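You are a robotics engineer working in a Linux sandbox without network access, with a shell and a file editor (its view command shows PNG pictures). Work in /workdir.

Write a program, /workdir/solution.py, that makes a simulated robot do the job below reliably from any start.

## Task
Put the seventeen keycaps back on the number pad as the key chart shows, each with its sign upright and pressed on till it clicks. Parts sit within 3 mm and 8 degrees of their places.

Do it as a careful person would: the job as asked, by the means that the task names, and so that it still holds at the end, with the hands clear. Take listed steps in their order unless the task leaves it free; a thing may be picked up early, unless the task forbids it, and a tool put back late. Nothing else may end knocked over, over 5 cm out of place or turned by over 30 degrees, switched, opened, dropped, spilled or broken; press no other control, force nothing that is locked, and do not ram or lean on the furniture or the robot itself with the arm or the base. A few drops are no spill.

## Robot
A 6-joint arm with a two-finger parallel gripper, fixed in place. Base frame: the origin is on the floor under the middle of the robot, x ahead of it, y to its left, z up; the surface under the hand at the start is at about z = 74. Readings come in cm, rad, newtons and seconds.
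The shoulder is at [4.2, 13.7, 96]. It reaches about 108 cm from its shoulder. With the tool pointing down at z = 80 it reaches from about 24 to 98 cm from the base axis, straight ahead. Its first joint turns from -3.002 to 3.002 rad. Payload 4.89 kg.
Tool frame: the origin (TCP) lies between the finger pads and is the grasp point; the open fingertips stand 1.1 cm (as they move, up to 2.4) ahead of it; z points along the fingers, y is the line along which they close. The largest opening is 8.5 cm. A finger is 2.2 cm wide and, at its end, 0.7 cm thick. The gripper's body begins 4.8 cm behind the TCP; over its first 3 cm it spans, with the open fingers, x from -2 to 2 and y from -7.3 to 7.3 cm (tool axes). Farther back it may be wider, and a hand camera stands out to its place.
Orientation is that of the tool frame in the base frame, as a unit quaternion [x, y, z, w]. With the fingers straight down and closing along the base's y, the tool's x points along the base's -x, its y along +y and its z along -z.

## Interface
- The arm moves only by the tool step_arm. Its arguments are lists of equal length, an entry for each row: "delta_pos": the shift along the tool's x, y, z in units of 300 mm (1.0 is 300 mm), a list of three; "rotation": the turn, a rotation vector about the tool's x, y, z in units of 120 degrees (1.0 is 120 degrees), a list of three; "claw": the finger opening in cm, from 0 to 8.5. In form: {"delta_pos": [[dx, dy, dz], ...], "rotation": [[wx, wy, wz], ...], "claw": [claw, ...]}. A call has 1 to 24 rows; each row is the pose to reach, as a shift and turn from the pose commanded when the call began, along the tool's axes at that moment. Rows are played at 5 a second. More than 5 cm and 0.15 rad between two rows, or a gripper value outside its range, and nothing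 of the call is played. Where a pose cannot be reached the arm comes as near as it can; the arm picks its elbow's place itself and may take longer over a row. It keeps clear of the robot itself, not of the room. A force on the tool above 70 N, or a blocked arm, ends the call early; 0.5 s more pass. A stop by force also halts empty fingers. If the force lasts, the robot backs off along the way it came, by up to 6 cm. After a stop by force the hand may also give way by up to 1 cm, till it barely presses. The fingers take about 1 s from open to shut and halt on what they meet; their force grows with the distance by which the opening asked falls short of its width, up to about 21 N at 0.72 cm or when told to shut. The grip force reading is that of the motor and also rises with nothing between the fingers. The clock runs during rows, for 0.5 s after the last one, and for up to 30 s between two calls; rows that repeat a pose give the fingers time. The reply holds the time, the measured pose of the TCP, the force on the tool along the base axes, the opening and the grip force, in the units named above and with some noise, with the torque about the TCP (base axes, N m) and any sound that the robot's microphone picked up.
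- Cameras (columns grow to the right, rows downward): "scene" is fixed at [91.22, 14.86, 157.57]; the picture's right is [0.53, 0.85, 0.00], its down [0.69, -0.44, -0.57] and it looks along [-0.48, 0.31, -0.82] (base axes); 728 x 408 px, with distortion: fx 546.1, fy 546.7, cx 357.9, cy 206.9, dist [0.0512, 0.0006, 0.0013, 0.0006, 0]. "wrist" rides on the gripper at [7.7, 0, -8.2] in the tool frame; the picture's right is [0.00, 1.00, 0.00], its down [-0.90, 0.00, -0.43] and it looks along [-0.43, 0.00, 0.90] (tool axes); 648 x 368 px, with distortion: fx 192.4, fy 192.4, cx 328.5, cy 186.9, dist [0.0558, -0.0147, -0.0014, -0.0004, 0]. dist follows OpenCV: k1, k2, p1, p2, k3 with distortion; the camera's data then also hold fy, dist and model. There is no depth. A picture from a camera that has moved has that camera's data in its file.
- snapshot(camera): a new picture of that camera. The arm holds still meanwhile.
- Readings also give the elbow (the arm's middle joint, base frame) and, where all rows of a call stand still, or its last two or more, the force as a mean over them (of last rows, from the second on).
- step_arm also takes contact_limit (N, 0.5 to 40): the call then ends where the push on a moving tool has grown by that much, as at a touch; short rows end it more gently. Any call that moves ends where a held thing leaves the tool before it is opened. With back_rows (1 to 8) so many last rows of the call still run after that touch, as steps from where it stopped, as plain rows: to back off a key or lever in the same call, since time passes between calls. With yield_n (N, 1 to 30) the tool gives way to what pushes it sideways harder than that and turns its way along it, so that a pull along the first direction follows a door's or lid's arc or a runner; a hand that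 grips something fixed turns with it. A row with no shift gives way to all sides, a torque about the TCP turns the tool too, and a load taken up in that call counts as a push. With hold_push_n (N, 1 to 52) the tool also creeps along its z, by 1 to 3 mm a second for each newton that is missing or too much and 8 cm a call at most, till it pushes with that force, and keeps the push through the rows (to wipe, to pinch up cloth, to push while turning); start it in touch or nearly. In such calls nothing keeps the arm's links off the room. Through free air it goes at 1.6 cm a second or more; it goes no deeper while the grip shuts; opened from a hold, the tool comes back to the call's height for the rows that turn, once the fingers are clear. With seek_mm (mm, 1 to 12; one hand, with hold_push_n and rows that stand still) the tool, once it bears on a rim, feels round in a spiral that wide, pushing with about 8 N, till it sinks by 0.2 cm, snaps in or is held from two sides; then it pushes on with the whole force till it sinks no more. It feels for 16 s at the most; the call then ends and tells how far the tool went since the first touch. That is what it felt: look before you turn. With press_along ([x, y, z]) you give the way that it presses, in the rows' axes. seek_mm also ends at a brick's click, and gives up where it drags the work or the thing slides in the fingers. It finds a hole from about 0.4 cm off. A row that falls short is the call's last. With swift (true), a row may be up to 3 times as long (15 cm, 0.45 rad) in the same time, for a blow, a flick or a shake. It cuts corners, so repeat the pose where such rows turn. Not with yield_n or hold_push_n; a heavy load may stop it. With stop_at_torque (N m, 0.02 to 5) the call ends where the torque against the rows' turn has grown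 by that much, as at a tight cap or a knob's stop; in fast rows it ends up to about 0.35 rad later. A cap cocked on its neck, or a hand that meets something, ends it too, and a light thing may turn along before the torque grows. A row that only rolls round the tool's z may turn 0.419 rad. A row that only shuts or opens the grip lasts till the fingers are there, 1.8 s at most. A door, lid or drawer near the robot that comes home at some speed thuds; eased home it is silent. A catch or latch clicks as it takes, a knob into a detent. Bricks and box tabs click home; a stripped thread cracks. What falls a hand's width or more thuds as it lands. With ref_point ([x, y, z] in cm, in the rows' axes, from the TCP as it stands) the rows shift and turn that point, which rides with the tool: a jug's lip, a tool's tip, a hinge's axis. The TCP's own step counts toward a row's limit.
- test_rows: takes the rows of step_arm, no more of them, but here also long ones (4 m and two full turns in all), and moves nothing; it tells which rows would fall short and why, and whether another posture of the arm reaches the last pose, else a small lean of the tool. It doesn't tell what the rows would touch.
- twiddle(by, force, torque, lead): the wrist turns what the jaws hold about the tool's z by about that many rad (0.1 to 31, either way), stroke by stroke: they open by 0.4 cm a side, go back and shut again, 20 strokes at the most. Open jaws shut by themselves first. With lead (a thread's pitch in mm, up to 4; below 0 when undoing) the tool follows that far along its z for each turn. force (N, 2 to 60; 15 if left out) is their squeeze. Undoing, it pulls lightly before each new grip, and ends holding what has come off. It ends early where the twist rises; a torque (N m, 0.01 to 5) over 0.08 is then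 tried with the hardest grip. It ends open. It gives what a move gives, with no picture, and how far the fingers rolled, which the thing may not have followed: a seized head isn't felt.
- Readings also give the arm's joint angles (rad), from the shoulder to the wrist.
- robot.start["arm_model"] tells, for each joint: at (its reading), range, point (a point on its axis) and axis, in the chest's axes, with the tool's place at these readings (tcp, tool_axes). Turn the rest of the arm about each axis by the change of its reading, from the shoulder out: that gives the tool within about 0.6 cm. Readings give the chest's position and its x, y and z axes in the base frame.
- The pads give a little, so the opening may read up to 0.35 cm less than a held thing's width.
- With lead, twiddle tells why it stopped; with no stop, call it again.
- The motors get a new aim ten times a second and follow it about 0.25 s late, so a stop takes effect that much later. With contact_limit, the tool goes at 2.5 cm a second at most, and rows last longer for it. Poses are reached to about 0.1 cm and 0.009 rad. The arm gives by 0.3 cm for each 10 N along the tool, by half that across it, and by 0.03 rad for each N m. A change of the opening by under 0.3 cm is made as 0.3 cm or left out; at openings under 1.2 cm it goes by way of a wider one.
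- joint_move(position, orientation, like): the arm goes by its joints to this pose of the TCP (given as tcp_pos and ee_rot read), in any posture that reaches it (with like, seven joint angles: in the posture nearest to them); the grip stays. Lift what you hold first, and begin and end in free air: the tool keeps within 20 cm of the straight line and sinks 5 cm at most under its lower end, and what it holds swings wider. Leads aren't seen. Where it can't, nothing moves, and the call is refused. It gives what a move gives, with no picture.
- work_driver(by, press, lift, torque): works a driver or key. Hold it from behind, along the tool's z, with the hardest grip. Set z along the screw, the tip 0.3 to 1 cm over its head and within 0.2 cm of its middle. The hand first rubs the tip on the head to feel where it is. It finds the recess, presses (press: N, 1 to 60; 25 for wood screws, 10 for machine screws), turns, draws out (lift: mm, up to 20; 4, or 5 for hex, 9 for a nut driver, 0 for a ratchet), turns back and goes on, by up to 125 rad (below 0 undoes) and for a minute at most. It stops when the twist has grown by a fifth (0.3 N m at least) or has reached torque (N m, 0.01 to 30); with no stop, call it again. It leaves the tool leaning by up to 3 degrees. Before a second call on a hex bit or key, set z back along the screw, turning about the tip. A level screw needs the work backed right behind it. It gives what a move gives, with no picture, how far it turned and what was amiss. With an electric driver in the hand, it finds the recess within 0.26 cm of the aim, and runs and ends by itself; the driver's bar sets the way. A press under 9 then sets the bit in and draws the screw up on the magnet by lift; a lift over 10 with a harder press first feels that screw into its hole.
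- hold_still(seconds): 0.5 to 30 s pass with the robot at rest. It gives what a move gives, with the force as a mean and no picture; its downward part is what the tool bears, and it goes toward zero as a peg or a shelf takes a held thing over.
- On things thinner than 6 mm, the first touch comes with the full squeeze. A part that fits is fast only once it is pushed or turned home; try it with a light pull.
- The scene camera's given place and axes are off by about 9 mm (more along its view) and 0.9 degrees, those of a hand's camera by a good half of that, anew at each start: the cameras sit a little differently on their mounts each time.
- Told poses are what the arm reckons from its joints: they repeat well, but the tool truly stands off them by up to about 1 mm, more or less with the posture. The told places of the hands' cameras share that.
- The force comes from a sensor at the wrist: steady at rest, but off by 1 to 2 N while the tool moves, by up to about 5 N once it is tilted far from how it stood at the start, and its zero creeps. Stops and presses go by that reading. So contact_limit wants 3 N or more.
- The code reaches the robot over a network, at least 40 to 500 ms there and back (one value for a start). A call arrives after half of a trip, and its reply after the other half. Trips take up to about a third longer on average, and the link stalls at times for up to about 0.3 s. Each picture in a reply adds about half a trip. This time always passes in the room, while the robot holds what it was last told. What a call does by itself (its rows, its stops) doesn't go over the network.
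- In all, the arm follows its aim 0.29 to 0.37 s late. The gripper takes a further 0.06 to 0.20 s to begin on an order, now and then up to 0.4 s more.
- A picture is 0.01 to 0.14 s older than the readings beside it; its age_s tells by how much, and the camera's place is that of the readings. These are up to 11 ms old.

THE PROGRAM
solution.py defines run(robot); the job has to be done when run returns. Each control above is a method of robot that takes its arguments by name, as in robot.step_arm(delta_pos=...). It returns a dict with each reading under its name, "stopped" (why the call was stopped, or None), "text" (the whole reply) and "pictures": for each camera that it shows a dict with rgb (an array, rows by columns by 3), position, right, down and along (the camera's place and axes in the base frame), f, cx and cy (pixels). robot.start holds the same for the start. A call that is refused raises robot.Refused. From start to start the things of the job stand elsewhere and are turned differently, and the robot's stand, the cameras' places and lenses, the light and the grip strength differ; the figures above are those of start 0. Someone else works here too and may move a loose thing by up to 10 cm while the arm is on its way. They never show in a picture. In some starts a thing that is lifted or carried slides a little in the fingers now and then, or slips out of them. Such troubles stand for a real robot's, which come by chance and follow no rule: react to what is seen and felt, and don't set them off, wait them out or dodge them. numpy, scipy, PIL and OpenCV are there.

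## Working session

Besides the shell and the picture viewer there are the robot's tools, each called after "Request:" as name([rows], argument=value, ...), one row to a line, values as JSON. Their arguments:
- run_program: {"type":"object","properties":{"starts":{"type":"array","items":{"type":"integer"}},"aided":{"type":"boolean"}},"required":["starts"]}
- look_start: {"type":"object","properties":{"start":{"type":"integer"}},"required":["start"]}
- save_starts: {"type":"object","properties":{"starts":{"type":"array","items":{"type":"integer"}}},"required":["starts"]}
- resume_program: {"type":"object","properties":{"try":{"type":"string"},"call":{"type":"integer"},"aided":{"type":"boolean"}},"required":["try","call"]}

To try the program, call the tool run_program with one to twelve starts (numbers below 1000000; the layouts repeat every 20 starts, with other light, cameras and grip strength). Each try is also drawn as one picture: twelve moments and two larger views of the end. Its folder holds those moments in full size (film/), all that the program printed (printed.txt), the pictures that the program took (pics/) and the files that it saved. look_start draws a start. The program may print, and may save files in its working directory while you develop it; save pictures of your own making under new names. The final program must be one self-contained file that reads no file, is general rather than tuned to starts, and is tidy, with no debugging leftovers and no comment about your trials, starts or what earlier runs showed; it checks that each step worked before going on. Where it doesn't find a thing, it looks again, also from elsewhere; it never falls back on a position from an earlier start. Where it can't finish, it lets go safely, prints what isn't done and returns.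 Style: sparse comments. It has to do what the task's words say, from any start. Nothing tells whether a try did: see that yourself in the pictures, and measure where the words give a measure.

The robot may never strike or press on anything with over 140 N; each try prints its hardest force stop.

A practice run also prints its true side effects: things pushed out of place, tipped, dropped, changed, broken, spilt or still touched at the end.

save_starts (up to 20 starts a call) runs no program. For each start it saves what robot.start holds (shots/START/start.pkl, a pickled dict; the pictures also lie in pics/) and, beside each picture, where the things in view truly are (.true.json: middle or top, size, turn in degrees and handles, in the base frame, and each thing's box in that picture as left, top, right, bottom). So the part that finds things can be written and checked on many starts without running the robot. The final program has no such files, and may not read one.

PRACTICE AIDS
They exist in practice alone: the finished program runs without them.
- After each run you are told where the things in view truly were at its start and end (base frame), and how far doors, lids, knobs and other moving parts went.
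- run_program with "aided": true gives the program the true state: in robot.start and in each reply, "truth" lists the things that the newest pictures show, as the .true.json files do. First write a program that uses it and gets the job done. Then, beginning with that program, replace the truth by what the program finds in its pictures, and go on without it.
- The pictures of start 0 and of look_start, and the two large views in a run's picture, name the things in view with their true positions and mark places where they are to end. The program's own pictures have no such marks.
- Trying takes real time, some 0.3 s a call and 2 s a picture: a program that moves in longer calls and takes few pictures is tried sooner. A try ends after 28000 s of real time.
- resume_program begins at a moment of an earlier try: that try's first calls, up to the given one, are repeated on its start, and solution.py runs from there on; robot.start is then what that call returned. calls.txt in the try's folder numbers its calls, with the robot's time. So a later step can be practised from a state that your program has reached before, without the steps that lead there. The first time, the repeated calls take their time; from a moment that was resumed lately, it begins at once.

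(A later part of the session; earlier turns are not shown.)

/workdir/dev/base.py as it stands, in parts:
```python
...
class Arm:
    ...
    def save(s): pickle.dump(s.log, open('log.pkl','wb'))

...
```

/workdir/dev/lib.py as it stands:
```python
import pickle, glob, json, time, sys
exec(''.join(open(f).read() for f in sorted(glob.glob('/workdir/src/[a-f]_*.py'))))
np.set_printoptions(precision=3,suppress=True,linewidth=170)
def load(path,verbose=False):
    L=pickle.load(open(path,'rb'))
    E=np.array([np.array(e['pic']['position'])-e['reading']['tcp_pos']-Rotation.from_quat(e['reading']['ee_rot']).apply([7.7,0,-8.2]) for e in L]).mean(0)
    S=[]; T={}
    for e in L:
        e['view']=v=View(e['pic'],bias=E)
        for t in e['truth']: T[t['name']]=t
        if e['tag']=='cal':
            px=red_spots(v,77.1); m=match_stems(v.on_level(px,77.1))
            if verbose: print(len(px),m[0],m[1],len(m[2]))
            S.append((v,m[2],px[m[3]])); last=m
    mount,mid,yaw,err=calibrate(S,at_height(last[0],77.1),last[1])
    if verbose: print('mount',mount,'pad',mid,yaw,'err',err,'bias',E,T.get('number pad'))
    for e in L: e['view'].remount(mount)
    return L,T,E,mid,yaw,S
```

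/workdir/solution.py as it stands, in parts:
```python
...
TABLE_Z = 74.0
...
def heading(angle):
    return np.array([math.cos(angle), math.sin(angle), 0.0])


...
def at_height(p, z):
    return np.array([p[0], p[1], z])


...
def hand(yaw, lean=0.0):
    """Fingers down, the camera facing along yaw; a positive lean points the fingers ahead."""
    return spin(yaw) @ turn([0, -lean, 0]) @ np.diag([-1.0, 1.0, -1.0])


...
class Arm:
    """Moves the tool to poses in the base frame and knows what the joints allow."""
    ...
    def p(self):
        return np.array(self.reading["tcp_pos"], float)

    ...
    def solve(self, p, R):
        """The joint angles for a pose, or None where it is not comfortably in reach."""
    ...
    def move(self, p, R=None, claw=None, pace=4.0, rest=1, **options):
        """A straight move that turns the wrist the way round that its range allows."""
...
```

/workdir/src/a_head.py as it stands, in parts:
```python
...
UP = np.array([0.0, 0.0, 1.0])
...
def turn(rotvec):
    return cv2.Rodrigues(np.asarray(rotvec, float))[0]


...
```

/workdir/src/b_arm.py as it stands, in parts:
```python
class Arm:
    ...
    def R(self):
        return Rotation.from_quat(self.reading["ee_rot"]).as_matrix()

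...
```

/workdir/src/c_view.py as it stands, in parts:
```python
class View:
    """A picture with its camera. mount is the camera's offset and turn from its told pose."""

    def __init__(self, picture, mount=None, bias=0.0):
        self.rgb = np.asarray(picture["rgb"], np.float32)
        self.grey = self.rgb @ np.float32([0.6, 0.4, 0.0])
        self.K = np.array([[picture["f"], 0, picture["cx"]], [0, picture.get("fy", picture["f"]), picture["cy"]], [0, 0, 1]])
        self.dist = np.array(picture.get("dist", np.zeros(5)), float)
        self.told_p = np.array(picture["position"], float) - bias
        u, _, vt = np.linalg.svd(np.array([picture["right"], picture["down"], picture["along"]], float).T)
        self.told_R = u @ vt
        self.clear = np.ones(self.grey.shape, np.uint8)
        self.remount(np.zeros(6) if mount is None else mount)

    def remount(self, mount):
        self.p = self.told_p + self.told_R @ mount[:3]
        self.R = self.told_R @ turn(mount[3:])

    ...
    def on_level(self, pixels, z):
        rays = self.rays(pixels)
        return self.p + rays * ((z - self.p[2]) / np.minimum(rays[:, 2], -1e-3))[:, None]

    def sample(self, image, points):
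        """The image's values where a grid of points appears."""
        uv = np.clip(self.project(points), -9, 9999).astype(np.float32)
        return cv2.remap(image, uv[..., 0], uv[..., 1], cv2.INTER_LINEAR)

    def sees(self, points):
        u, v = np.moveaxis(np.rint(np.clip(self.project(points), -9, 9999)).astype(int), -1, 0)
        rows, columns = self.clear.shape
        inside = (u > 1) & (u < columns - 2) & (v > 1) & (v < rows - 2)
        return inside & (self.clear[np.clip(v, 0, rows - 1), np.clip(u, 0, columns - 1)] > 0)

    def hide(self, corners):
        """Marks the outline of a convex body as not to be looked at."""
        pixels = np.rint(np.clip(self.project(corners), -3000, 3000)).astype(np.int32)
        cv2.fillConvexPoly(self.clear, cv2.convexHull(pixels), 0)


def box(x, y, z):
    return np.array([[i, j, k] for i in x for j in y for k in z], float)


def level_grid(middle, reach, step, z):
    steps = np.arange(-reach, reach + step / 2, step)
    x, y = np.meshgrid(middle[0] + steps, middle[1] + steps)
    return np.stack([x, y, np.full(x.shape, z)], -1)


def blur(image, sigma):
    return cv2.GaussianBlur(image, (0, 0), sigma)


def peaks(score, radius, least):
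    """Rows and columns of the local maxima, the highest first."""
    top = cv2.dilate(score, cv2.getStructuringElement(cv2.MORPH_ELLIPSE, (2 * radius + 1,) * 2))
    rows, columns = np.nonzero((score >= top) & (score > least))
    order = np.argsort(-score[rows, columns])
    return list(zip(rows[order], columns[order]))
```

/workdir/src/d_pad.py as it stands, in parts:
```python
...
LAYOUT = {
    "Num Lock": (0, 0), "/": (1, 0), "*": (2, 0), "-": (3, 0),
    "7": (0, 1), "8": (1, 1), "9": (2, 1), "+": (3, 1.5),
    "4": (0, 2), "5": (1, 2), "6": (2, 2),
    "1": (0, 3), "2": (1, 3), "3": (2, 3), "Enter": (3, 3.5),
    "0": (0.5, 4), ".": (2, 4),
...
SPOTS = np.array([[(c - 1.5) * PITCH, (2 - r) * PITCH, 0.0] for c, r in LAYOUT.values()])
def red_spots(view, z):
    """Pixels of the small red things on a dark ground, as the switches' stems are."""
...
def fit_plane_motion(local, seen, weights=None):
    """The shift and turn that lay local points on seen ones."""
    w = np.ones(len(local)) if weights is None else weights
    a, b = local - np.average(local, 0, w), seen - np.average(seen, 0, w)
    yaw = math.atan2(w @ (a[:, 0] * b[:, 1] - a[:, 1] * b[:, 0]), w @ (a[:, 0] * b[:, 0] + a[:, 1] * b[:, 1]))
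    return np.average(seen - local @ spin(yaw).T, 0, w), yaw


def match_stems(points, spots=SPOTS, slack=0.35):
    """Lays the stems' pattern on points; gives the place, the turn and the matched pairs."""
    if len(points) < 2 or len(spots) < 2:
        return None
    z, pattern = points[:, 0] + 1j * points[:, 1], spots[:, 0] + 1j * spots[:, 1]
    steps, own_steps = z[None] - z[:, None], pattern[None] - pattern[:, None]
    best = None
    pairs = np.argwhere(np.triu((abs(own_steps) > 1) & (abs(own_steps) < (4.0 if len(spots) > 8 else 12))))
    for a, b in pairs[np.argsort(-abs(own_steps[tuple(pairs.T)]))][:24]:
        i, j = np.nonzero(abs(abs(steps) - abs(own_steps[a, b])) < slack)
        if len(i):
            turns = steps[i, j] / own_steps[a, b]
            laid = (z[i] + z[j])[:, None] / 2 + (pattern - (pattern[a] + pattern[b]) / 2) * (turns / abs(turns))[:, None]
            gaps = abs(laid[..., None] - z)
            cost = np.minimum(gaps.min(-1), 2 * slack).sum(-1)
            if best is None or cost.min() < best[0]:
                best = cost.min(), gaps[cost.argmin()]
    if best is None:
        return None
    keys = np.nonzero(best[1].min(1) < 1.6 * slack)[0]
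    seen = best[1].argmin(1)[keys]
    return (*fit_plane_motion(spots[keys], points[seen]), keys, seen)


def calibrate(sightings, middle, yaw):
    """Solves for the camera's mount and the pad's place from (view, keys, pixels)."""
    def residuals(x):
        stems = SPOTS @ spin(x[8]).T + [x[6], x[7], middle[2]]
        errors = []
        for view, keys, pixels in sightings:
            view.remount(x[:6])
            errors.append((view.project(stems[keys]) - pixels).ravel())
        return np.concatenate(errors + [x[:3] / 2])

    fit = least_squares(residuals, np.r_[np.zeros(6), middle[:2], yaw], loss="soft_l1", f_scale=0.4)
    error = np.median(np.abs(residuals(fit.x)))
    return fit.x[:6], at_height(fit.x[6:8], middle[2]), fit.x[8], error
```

View /workdir/v/a.png

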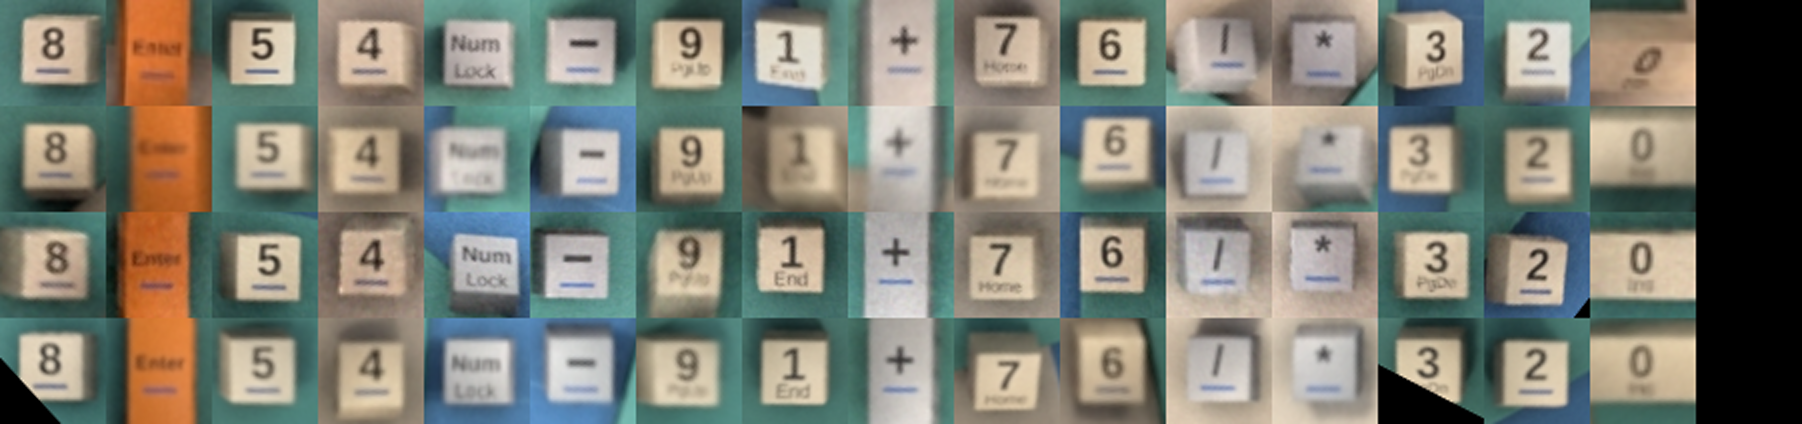

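```bash
cd /workdir; cat >> src/d_pad.py <<'EOF'

def pad_guesses(view):
    """Places where a dark thing with red specks lies on a teal board, the likeliest first."""
    step = 0.5
    grid = level_grid((0, 0), 115, step, TABLE_Z + 2)
    seen = view.sees(grid) & (view.p[2] - TABLE_Z > 0.4 * np.linalg.norm(grid - view.p, axis=-1))
    rgb = view.sample(view.rgb, grid) + 6
    teal = np.clip(np.minimum(rgb[..., 1] / rgb[..., 0] - 1, 3 * (rgb[..., 1] / rgb[..., 2] - 0.75)), 0, 0.3)
    y, x = np.mgrid[-22:23, -22:23] * step
    disc, ring = np.hypot(x, y) < 3.5, (np.hypot(x, y) > 7) & (np.hypot(x, y) < 11)

    def mean(image, kernel):
        return cv2.filter2D(np.float32(image * seen), -1, np.float32(kernel / kernel.sum()))

    shade = np.log(rgb[..., 1])
    darker = mean(shade, ring) / np.maximum(mean(1.0, ring), 0.3) - mean(shade, disc)
    score = np.maximum(mean(teal, ring) - mean(teal, disc), 0) * np.clip(darker, 0, 1.2) * (mean(1.0, disc) > 0.9)
    return [(score[at], grid[at]) for at in peaks(score, 16, 0.03)[:3]]

EOF
cat > dev/t2.py <<'EOF'
exec(open('/workdir/dev/lib.py').read())
for s in map(int,sys.argv[1:]):
    d=pickle.load(open(f'shots/{s}/start.pkl','rb')); t0=time.time()
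    print(s,*[[(round(float(a),2),p[:2].tolist()) for a,p in pad_guesses(View(d['pictures'][c]))] for c in ('scene','wrist')])
EOF
python3 dev/t2.py $(seq 0 19); find / -iname "*.ttf" -o -iname "*.otf" 2>/dev/null | head
cat src/[a-d]_*.py > solution.py; cat >> solution.py <<'EOF'
import pickle
def run(robot):
    a=Arm(robot); log=[]
    def go(p,R,tag,**k):
        if a.solve(p,R) is None: print('no reach',tag); return False
        ok=a.move(p,R,**k)
        if not ok: print(tag,a.reading['stopped'])
        r=robot.snapshot(camera='wrist'); log.append(dict(tag=tag,pic=r['pictures']['wrist'],reading={k:v for k,v in a.reading.items() if k not in('text','truth')},truth=r['truth']))
        return View(r['pictures']['wrist'])
    C=pad_guesses(View(robot.start['pictures']['scene']))[0][1]
    far=math.pi/2
    v=go(at_height(C+2*heading(far),88),hand(far),'high')
    m=match_stems(v.on_level(red_spots(v,77.1),77.1)); C=m[0]; print(m[:2],len(m[2]))
    ey=heading(far); ex=heading(far-math.pi/2)
    for dy,off,side,z in ((0,3,-7,83),(0,3,7,83),(0,-2,0,82),(1.4,3,0,82),(2.8,2,0,82),(-1.4,3,0,82)):
        go(at_height(C+off*heading(far+dy)+side*ex,z),hand(far+dy),'cal')
    a.move(at_height(C,90),hand(far,0.5))
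    for h in (9,14,19,24,28):
        for x in (-16,-12,-8,-4)[::1 if h%2 else -1]:
            go(at_height(C+x*ex+(17.6+0.35*h-6)*ey,74+h),hand(far,0.6 if h<15 else 0.75),'chart',contact_limit=5) 
    pickle.dump(log,open('log.pkl','wb'))
EOF
```

```text
0 [(0.33, [52.5, 50.5]), (0.05, [-30.0, 39.5]), (0.04, [-14.0, 15.5])] [(0.34, [50.5, 49.5]), (0.05, [46.0, 67.5])]
1 [(0.32, [44.0, 56.5])] [(0.25, [45.0, 55.5]), (0.09, [43.5, 68.0])]
2 [(0.31, [50.0, 53.0]), (0.11, [-23.0, 14.0]), (0.06, [-50.0, 22.5])] [(0.33, [48.5, 50.5]), (0.07, [55.5, 66.5]), (0.05, [73.0, 38.0])]
3 [(0.34, [49.0, 61.0]), (0.03, [47.5, 78.0])] [(0.33, [49.5, 60.5]), (0.1, [66.0, 51.0]), (0.05, [39.5, 76.0])]
4 [(0.34, [38.5, 56.0]), (0.03, [27.0, 41.5])] [(0.29, [41.0, 56.0]), (0.04, [43.0, 70.5])]
5 [(0.28, [49.0, 51.5]), (0.03, [-14.5, 7.5])] [(0.23, [50.0, 51.5]), (0.06, [53.5, 68.0]), (0.04, [25.0, 58.0])]
6 [(0.33, [46.0, -67.0]), (0.07, [-36.5, 8.0]), (0.05, [-4.5, 7.5])] [(0.33, [45.0, -66.5]), (0.09, [43.0, -85.5])]
7 [(0.3, [45.0, 50.5])] [(0.25, [44.0, 52.5]), (0.08, [46.0, 68.0]), (0.06, [46.5, 35.5])]
8 [(0.32, [46.0, 56.0]), (0.06, [-53.0, -3.5]), (0.05, [-40.5, 0.5])] [(0.29, [44.5, 57.5]), (0.12, [35.5, 71.5]), (0.04, [18.5, 63.0])]
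9 [(0.33, [19.5, 73.0]), (0.05, [104.0, 83.5])] [(0.31, [20.5, 70.0]), (0.06, [42.5, 58.0]), (0.06, [19.0, 86.0])]
10 [(0.27, [57.0, 61.0]), (0.04, [83.5, 59.0])] [(0.33, [55.5, 60.0]), (0.05, [71.5, 44.0]), (0.04, [81.5, 51.5])]
11 [(0.29, [36.5, -67.5])] [(0.31, [36.0, -67.0]), (0.08, [36.0, -83.0]), (0.03, [58.5, -73.0])]
12 [(0.33, [14.5, 76.0])] [(0.12, [13.0, 77.0]), (0.1, [26.5, 75.5])]
13 [(0.33, [64.0, 55.5]), (0.04, [41.5, 59.0]), (0.03, [91.0, 53.0])] [(0.34, [60.0, 56.5]), (0.05, [49.0, 72.0]), (0.03, [85.0, 41.5])]
14 [(0.34, [41.0, 53.0]), (0.04, [-41.0, 6.5]), (0.03, [16.0, 61.0])] [(0.27, [40.0, 52.5]), (0.07, [53.5, 37.0]), (0.03, [12.0, 57.0])]
15 [(0.34, [73.5, -19.5]), (0.04, [60.0, 41.5]), (0.03, [79.0, 5.0])] [(0.2, [70.0, -21.0]), (0.06, [75.0, -3.5])]
16 [(0.25, [49.0, 61.0])] [(0.21, [48.0, 62.0]), (0.09, [69.0, 67.5]), (0.07, [23.0, 67.0])]
17 [(0.33, [56.5, 57.0]), (0.03, [32.5, 62.5])] [(0.27, [53.5, 56.5]), (0.13, [67.5, 53.0]), (0.04, [30.5, 60.0])]
18 [(0.31, [55.0, 55.5])] [(0.22, [56.0, 56.5])]
19 [(0.34, [44.5, 51.5])] [(0.15, [46.0, 47.5])]
```

Request:
run_program(starts=[14,7], aided=true)

```text
start 14: the program ran to its end; ended at 125 s after 57 calls; force stops 0; side effects: none; picture: runs/009_start14/film.png
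truly, at the start (base frame, cm): lock keycap middle [22.2, 40.1, 74.8], turned 147.0 degrees; slash keycap middle [12.9, 45.5, 74.6], turned 134.0 degrees; star keycap middle [65.3, 35.5, 74.6], turned -28.0 degrees; minus keycap middle [62.8, 60.2, 74.9], turned -22.0 degrees; seven keycap middle [9.5, 37.0, 74.6], turned 57.0 degrees; eight keycap middle [53.2, 62.1, 75.1], turned -114.0 degrees; nine keycap middle [47.1, 54.0, 75.1], turned 15.0 degrees; four keycap middle [60.4, 51.5, 75.1], turned 89.0 degrees; five keycap middle [34.2, 42.1, 75.1], turned 83.0 degrees; six keycap middle [54.2, 44.8, 75.1], turned -6.0 degrees; one keycap middle [47.7, 48.9, 75.1], turned 25.0 degrees; two keycap middle [29.9, 47.5, 75.1], turned -52.0 degrees; three keycap middle [39.2, 41.4, 75.1], turned 95.0 degrees; plus keycap middle [20.6, 61.1, 75.1], turned -112.0 degrees; enter keycap middle [29.6, 63.5, 75.1], turned 137.0 degrees; zero keycap middle [21.2, 52.1, 75.1], turned 137.0 degrees
truly, at the end (base frame, cm): lock keycap middle [22.2, 40.1, 74.8], turned 147.0 degrees; slash keycap middle [12.9, 45.5, 74.6], turned 134.0 degrees; star keycap middle [65.3, 35.5, 74.6], turned -28.0 degrees; minus keycap middle [62.8, 60.2, 74.9], turned -22.0 degrees; seven keycap middle [9.5, 37.0, 74.6], turned 57.0 degrees; eight keycap middle [53.2, 62.1, 75.1], turned -114.0 degrees; nine keycap middle [47.1, 54.0, 75.1], turned 15.0 degrees; four keycap middle [60.4, 51.5, 75.1], turned 89.0 degrees; five keycap middle [34.2, 42.1, 75.1], turned 83.0 degrees; six keycap middle [54.2, 44.8, 75.1], turned -6.0 degrees; one keycap middle [47.7, 48.9, 75.1], turned 25.0 degrees; two keycap middle [29.9, 47.5, 75.1], turned -52.0 degrees; three keycap middle [39.2, 41.4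, 75.1], turned 95.0 degrees; plus keycap middle [20.6, 61.1, 75.1], turned -112.0 degrees; enter keycap middle [29.6, 63.5, 75.1], turned 137.0 degrees; zero keycap middle [21.2, 52.1, 75.1], turned 137.0 degrees
(array([39.86477762, 50.6741733 , 77.1       ]), -0.0007626914833356262) 17

start 7: the program ran to its end; ended at 97 s after 57 calls; force stops 0; side effects: none; picture: runs/009_start7/film.png
truly, at the start (base frame, cm): lock keycap middle [31.0, 47.3, 75.1], turned 110.0 degrees; slash keycap middle [13.3, 48.6, 74.6], turned -47.0 degrees; star keycap middle [65.2, 48.5, 75.1], turned -34.0 degrees; minus keycap middle [41.4, 39.8, 74.6], turned 135.0 degrees; seven keycap middle [25.8, 50.0, 75.1], turned -6.0 degrees; eight keycap middle [60.1, 61.9, 75.1], turned -37.0 degrees; nine keycap middle [52.6, 61.7, 75.1], turned 161.0 degrees; four keycap middle [66.2, 35.7, 74.6], turned 98.0 degrees; five keycap middle [31.6, 40.4, 74.9], turned 148.0 degrees; six keycap middle [52.3, 50.0, 75.1], turned -11.0 degrees; one keycap middle [56.9, 40.3, 74.9], turned 138.0 degrees; two keycap middle [36.3, 40.6, 74.9], turned 110.0 degrees; three keycap middle [53.0, 44.8, 75.1], turned -111.0 degrees; plus keycap middle [25.5, 64.2, 75.1], turned -15.0 degrees; enter keycap middle [48.3, 61.0, 75.1], turned -45.0 degrees; zero keycap middle [34.4, 64.9, 75.1], turned 152.0 degrees
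truly, at the end (base frame, cm): lock keycap middle [31.0, 47.3, 75.1], turned 110.0 degrees; slash keycap middle [13.3, 48.6, 74.6], turned -47.0 degrees; star keycap middle [65.2, 48.5, 75.1], turned -34.0 degrees; minus keycap middle [41.4, 39.8, 74.6], turned 135.0 degrees; seven keycap middle [25.8, 50.0, 75.1], turned -6.0 degrees; eight keycap middle [60.1, 61.9, 75.1], turned -37.0 degrees; nine keycap middle [52.6, 61.7, 75.1], turned 161.0 degrees; four keycap middle [66.2, 35.7, 74.6], turned 98.0 degrees; five keycap middle [31.6, 40.4, 74.9], turned 148.0 degrees; six keycap middle [52.3, 50.0, 75.1], turned -11.0 degrees; one keycap middle [56.9, 40.3, 74.9], turned 138.0 degrees; two keycap middle [36.3, 40.6, 74.9], turned 110.0 degrees; three keycap middle [53.0, 44.8, 75.1], turned -111.0 degrees; plus keycap middle [25.5, 64.2, 75.1], turned -15.0 degrees; enter keycap middle [48.3, 61.0, 75.1], turned -45.0 degrees; zero keycap middle [34.4, 64.9, 75.1], turned 152.0 degrees
(array([44.93445893, 50.4706752 , 77.1       ]), -0.0030844834574955274) 17
```

```bash
cd /workdir; cat > dev/t3.py <<'EOF'
exec(open('/workdir/dev/lib.py').read())
from scipy.optimize import minimize
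out=[]
for s in (14,7):
    L,T,E,mid,yaw,S=load(f'runs/009_start{s}/log.pkl',True)
    V=[e['view'] for e in L if e['tag']=='chart']
    for v in V: v.clear[208:]=0; v.clear[:, :120]=0; v.clear[:,530:]=0
    def grid(x,step):
        u,w=np.meshgrid(np.arange(-24,2,step),np.arange(29,0,-step))
        ex=heading(x[1]); ey=heading(x[1]+math.pi/2); up=ey*math.sin(x[2])+UP*math.cos(x[2])
        return at_height(mid,74)+[0,x[0],0]+u[...,None]*ex+w[...,None]*up
    def stack(x,step):
        g=grid(x,step); I=np.array([v.sample(v.grey,g) for v in V]); M=np.array([v.sees(g)/np.linalg.norm(g-v.p,axis=-1)**4 for v in V]); return I,M
    def cost(x):
        I,M=stack(x,.15); I=np.log(I+5); I=np.array([i-blur(i,5) for i in I]); M=M>0
        m=(I*M).sum(0)/np.maximum(M.sum(0),1); return ((I-m)**2*M).sum()/(I**2*M).sum()
    r=minimize(cost,[17.6,0,0.35],method='Nelder-Mead',options=dict(initial_simplex=np.array([17.6,0,.35])+np.vstack([[0,0,0],np.diag([.5,.03,.03])]),xatol=1e-3,fatol=1e-4)); print(r.x,r.fun)
    g=grid(r.x,0.025); I,M=stack(r.x,0.025); M=M**2
    m=(I*M).sum(0)/np.maximum(M.sum(0),1e-20); np.save(f'v/chart{s}.npy',m); out.append(m)
    pickle.dump((r.x,g[::4,::4]),open(f'v/chartgeo{s}.pkl','wb'))
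cv2.imwrite('v/a.png',cv2.resize(np.hstack(out),None,fx=.75,fy=.75,interpolation=cv2.INTER_AREA).clip(0,255).astype(np.uint8))
EOF
python3 dev/t3.py
```

```text
56 [39.864 50.538 77.1  ] 0.0072052615743217864 17
56 [40.007 50.458 77.1  ] -0.0061907718087215406 17
60 [39.891 50.321 77.1  ] 0.0038965517126720033 17
58 [40.244 50.563 77.1  ] -0.0017661768099487393 17
59 [40.228 50.93  77.1  ] 0.0009704689623424778 17
55 [39.764 50.81  77.1  ] 0.004553330790838684 17
mount [-0.226 -0.014 -0.091 -0.017  0.006  0.006] pad [40.024 50.74  77.1  ] -0.003124877768126862 err 0.13356989122647178 bias [-0.081  0.183  0.03 ] None
[16.898 -0.009  0.517] 0.1391526570349635
56 [44.254 50.159 77.1  ] 0.00028185181164721716 17
56 [45.557 50.101 77.1  ] -0.00838245288002303 15
60 [44.919 49.598 77.1  ] 0.002225259281061888 17
58 [45.356 50.25  77.1  ] -0.004603356530887063 13
59 [45.451 50.857 77.1  ] -0.004442792052855351 16
58 [44.687 50.702 77.1  ] -0.0012872081020997266 13
mount [-0.24   0.366 -1.351 -0.009  0.    -0.   ] pad [45.109 50.538 77.1  ] -0.003223272497521393 err 0.129890842653424 bias [ 0.051  0.331 -0.131] None
[17.228 -0.004  0.518] 0.11655780712406533
```

View /workdir/v/a.png

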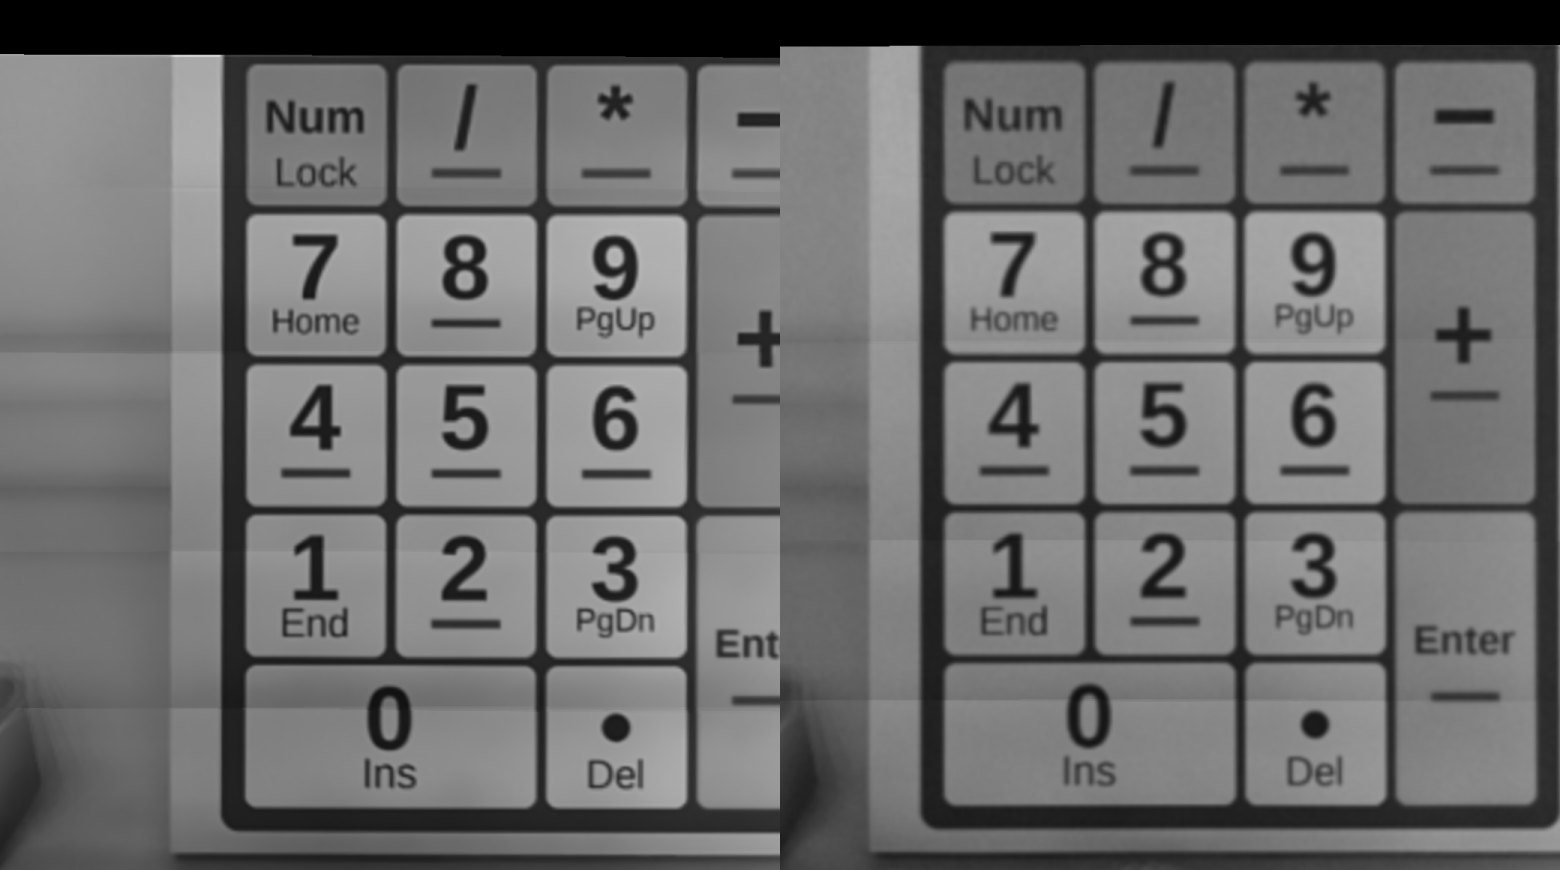

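```bash
cd /workdir; python3 - <<'EOF'
s=open('src/c_view.py').read()
s=s.replace('''    """A picture with its camera. mount is the camera's offset and turn from its told pose."""

    def __init__(self, picture, mount=None, bias=0.0):''','''    """A picture with its camera. mount is the camera's offset from the anchor and its extra turn."""

    def __init__(self, picture, anchor=None, mount=None):''')
s=s.replace('''        self.told_p = np.array(picture["position"], float) - bias
''','''        self.anchor = np.array(picture["position"] if anchor is None else anchor, float)
''')
s=s.replace('''        self.remount(np.zeros(6) if mount is None else mount)
''','''        self.told_mount = np.r_[self.told_R.T @ (picture["position"] - self.anchor), 0, 0, 0]
        self.remount(self.told_mount if mount is None else mount)
''')
s=s.replace("self.p = self.told_p + self.told_R @ mount[:3]","self.p = self.anchor + self.told_R @ mount[:3]")
s=s.replace('''        cv2.fillConvexPoly(self.clear, cv2.convexHull(pixels), 0)
''','''        cv2.fillConvexPoly(self.clear, cv2.convexHull(pixels), 0)

    def hide_gripper(self, p, R, width):
        tip = tip_reach(width)
        for side in (-1, 1):
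            inner = side * (width / 2 + 0.02)
            pad = box((-1.15, 1.15), (inner, inner + side * 0.85), (tip + 0.05, tip - 3.8))
            link = box((-1.45, 1.45), (inner + side * 0.3, inner + side * 3.0), (tip - 3.4, -6.0))
            knuckle = box((-2.1, 2.1), (side * 0.6, side * 7.6), (-4.6, -6.0))
            self.hide(p + np.vstack([pad, box((-1.0, 1.0), (inner + side * 1.8,), (tip - 2.0,))]) @ R.T)
            self.hide(p + np.vstack([link, knuckle]) @ R.T)
        self.hide(p + box((-2.0, 3.2), (-4, 4), (-4.6, -6.0)) @ R.T)


def tip_reach(width):
    """How far the fingertips stand ahead of the TCP at an opening."""
    return float(np.interp(width, [0, 1.6, 3, 4.5, 6, 7.5, 8.5], [2.4, 2.4, 2.32, 2.17, 1.9, 1.5, 1.1]))
''')
open('src/c_view.py','w').write(s)
s=open('src/d_pad.py').read()
a=s.index('def match_stems'); b=s.index('def calibrate')
s=s[:a]+'''def match_stems(points, stretch=0.0):
    """Lays the stems' pattern on points; gives the place, the turn and the matched pairs."""
    if len(points) < 8:
        return None
    z, pattern = points[:, 0] + 1j * points[:, 1], SPOTS[:, 0] + 1j * SPOTS[:, 1]
    steps, best = z[None] - z[:, None], (np.inf, None)
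    for a, b in ((0, 2), (4, 6), (8, 10), (11, 13), (1, 9), (6, 13), (4, 11), (5, 12)):
        turns = steps / (pattern[b] - pattern[a])
        i, j = np.nonzero(abs(abs(turns) - 1) < 0.07 + stretch)
        if len(i):
            gaps = abs((z[i, None] + (pattern - pattern[a]) * turns[i, j, None])[..., None] - z)
            cost = np.minimum(gaps.min(-1), 0.6).sum(-1)
            best = min(best, (cost.min(), gaps[cost.argmin()]), key=lambda pair: pair[0])
    keys = [] if best[1] is None else np.nonzero(best[1].min(1) < 0.45)[0]
    if len(keys) < 13:
        return None
    seen = best[1].argmin(1)[keys]
    return (*fit_plane_motion(SPOTS[keys], points[seen]), keys, seen)


'''+s[b:]
s=s.replace("errors + [x[:3] / 2])","errors + [(x[:3] - told[:3]) / 2])").replace("np.r_[np.zeros(6), middle[:2], yaw]","np.r_[told, middle[:2], yaw]").replace("    def residuals(x):\n        stems","    told = sightings[0][0].told_mount\n\n    def residuals(x):\n        stems")
open('src/d_pad.py','w').write(s)
s=open('dev/lib.py').read()
s=s.replace("v=View(e['pic'],bias=E)","v=View(e['pic'],e['reading']['tcp_pos'])").replace("match_stems(v.on_level(px,77.1))","match_stems(v.on_level(px,77.1),0.15)").replace("            if verbose: print(len(px),m[0],m[1],len(m[2]))\n","")
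s=s.replace("    for e in L: e['view'].remount(mount)","    for e in L:\n        e['view'].remount(mount); r=e['reading']; e['view'].hide_gripper(np.array(r['tcp_pos']),Rotation.from_quat(r['ee_rot']).as_matrix(),r['grip_width'])")
open('dev/lib.py','w').write(s)
EOF
cat > dev/t4.py <<'EOF'
exec(open('/workdir/dev/lib.py').read())
from scipy.optimize import minimize
L,T,E,mid,yaw,S=load(f'runs/009_start7/log.pkl',True)
V=[e['view'] for e in L if e['tag']=='chart']
def grid(x,step):
    u,w=np.meshgrid(np.arange(-21,3,step),np.arange(28,0,-step))
    ex=heading(x[1]); ey=heading(x[1]+math.pi/2); up=ey*math.sin(x[2])+UP*math.cos(x[2])
    return at_height(mid,74)+[0,x[0],0]+u[...,None]*ex+w[...,None]*up
def stack(x,step):
    g=grid(x,step); I=np.array([v.sample(v.grey,g) for v in V]); M=np.array([v.sees(g)/np.linalg.norm(g-v.p,axis=-1)**4 for v in V]); return I,M
def cost(x):
    I,M=stack(x,.15); I=np.log(I+5); I=np.array([i-blur(i,5) for i in I]); M=M>0
    m=(I*M).sum(0)/np.maximum(M.sum(0),1); return ((I-m)**2*M).sum()/(I**2*M).sum()
r=minimize(cost,[17.1,0,0.51],method='Nelder-Mead',options=dict(initial_simplex=np.array([17.1,0,.51])+np.vstack([[0,0,0],np.diag([.3,.02,.02])]),xatol=1e-3,fatol=1e-4)); print(r.x,r.fun)
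I,M=stack(r.x,0.025); m=(I*M**2).sum(0)/np.maximum((M**2).sum(0),1e-20)
# key grid from the dark lines
def lines(p,guess): 
    out=[]
    for g in guess:
        a=max(g-40,0); w=p[a:g+40]; j=w.argmin(); lo=max(j-10,0); ww=np.clip(np.minimum(w[lo],w[min(j+10,len(w)-1)])-w[lo:j+11],0,None); out.append(a+lo+(ww*np.arange(len(ww))).sum()/ww.sum())
    return np.array(out)
xs=lines(m[260:800].mean(0),[293,493,693]); ys=lines(m[:,120:680].mean(1),[237,437,637,837]); print(xs,ys)
px=np.polyfit([.5,1.5,2.5],xs,1); py=np.polyfit([.5,1.5,2.5,3.5],ys,1); print(px,py)
print('chart: key(0,0) at u,w',-21+px[1]*.025,28-py[1]*.025,'pitch',px[0]*.025,py[0]*.025)
ink=[]
for k,(c,rr) in LAYOUT.items():
    cx,cy=np.polyval(px,c),np.polyval(py,rr); P=[];W=[]
    for i,w in zip(I,M):
        wp=cv2.getRectSubPix(np.float32(w*1e4),(169,169),(cx,cy))
        if wp.min()<=0: continue
        p=cv2.getRectSubPix(i,(169,169),(cx,cy)); yy,xx=np.mgrid[-84:85,-84:85]/84; A=np.c_[np.ones(p.size),xx.ravel(),yy.ravel()]
        ok=(np.maximum(abs(xx),abs(yy)).ravel()<.95)
        for _ in range(5):
            f=A@np.linalg.lstsq(A[ok],p.ravel()[ok],rcond=None)[0]; ok&=p.ravel()>0.96*f
        P.append(1-p/f.reshape(p.shape)); W.append(wp.mean()**2)
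    j=np.argsort(W)[::-1][:5]; ref=np.float32(P[j[0]]); acc=[]; sh=[]
    for q in j:
        wm=np.eye(2,3,dtype=np.float32); _,wm=cv2.findTransformECC(ref,np.float32(P[q]),wm,cv2.MOTION_TRANSLATION); sh.append(wm[:,2]); acc.append(P[q])
    ms=np.average(sh,0,np.array(W)[j])
    acc=[cv2.warpAffine(np.float32(p),np.float32([[1,0,d[0]-ms[0]],[0,1,d[1]-ms[1]]]),(169,169),flags=cv2.WARP_INVERSE_MAP|1) for p,d in zip(acc,sh)]
    ink.append(np.average(acc,0,np.array(W)[j]))
ink=np.array(ink); np.save('v/ink_chart.npy',ink); print(ink.max((1,2)))
im=np.hstack(list(ink)+[ink[0]*0]); im=np.vstack(np.hsplit(im,2))
cv2.imwrite('v/a.png',(255*(1-np.clip(im,0,1))).astype(np.uint8))
e=pickle.load(open('runs/008_start0/log.pkl','rb'))
L,T,E,mid,yaw,S=load('runs/008_start0/log.pkl'); v=L[9]['view']; im=v.rgb.copy(); im[v.clear==0]+=(60,0,0)
cv2.imwrite('v/b.png',im[...,::-1].clip(0,255))
EOF
python3 dev/t4.py
```

```text
mount [ -0.312  -3.004 -11.936  -0.011   0.003  -0.001] pad [45.122 50.774 77.1  ] -0.0015934819229334986 err 0.11849036779602784 bias [ 0.051  0.331 -0.131] None
[17.229  0.005  0.515] 0.10158965954664773
[295.023 495.084 696.294] [238.159 439.502 639.542 839.526]
[200.635 194.514] [200.414 138.354]
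chart: key(0,0) at u,w -16.13715578045799 24.541150186604163 pitch 5.015887067357142 5.010351691041058
[0.728 0.761 0.739 0.781 0.845 0.83  0.828 0.784 0.84  0.843 0.838 0.851 0.841 0.854 0.682 0.868 0.861][ WARN:0@21.021] global loadsave.cpp:1063 imwrite_ Unsupported depth image for selected encoder is fallbacked to CV_8U.
```

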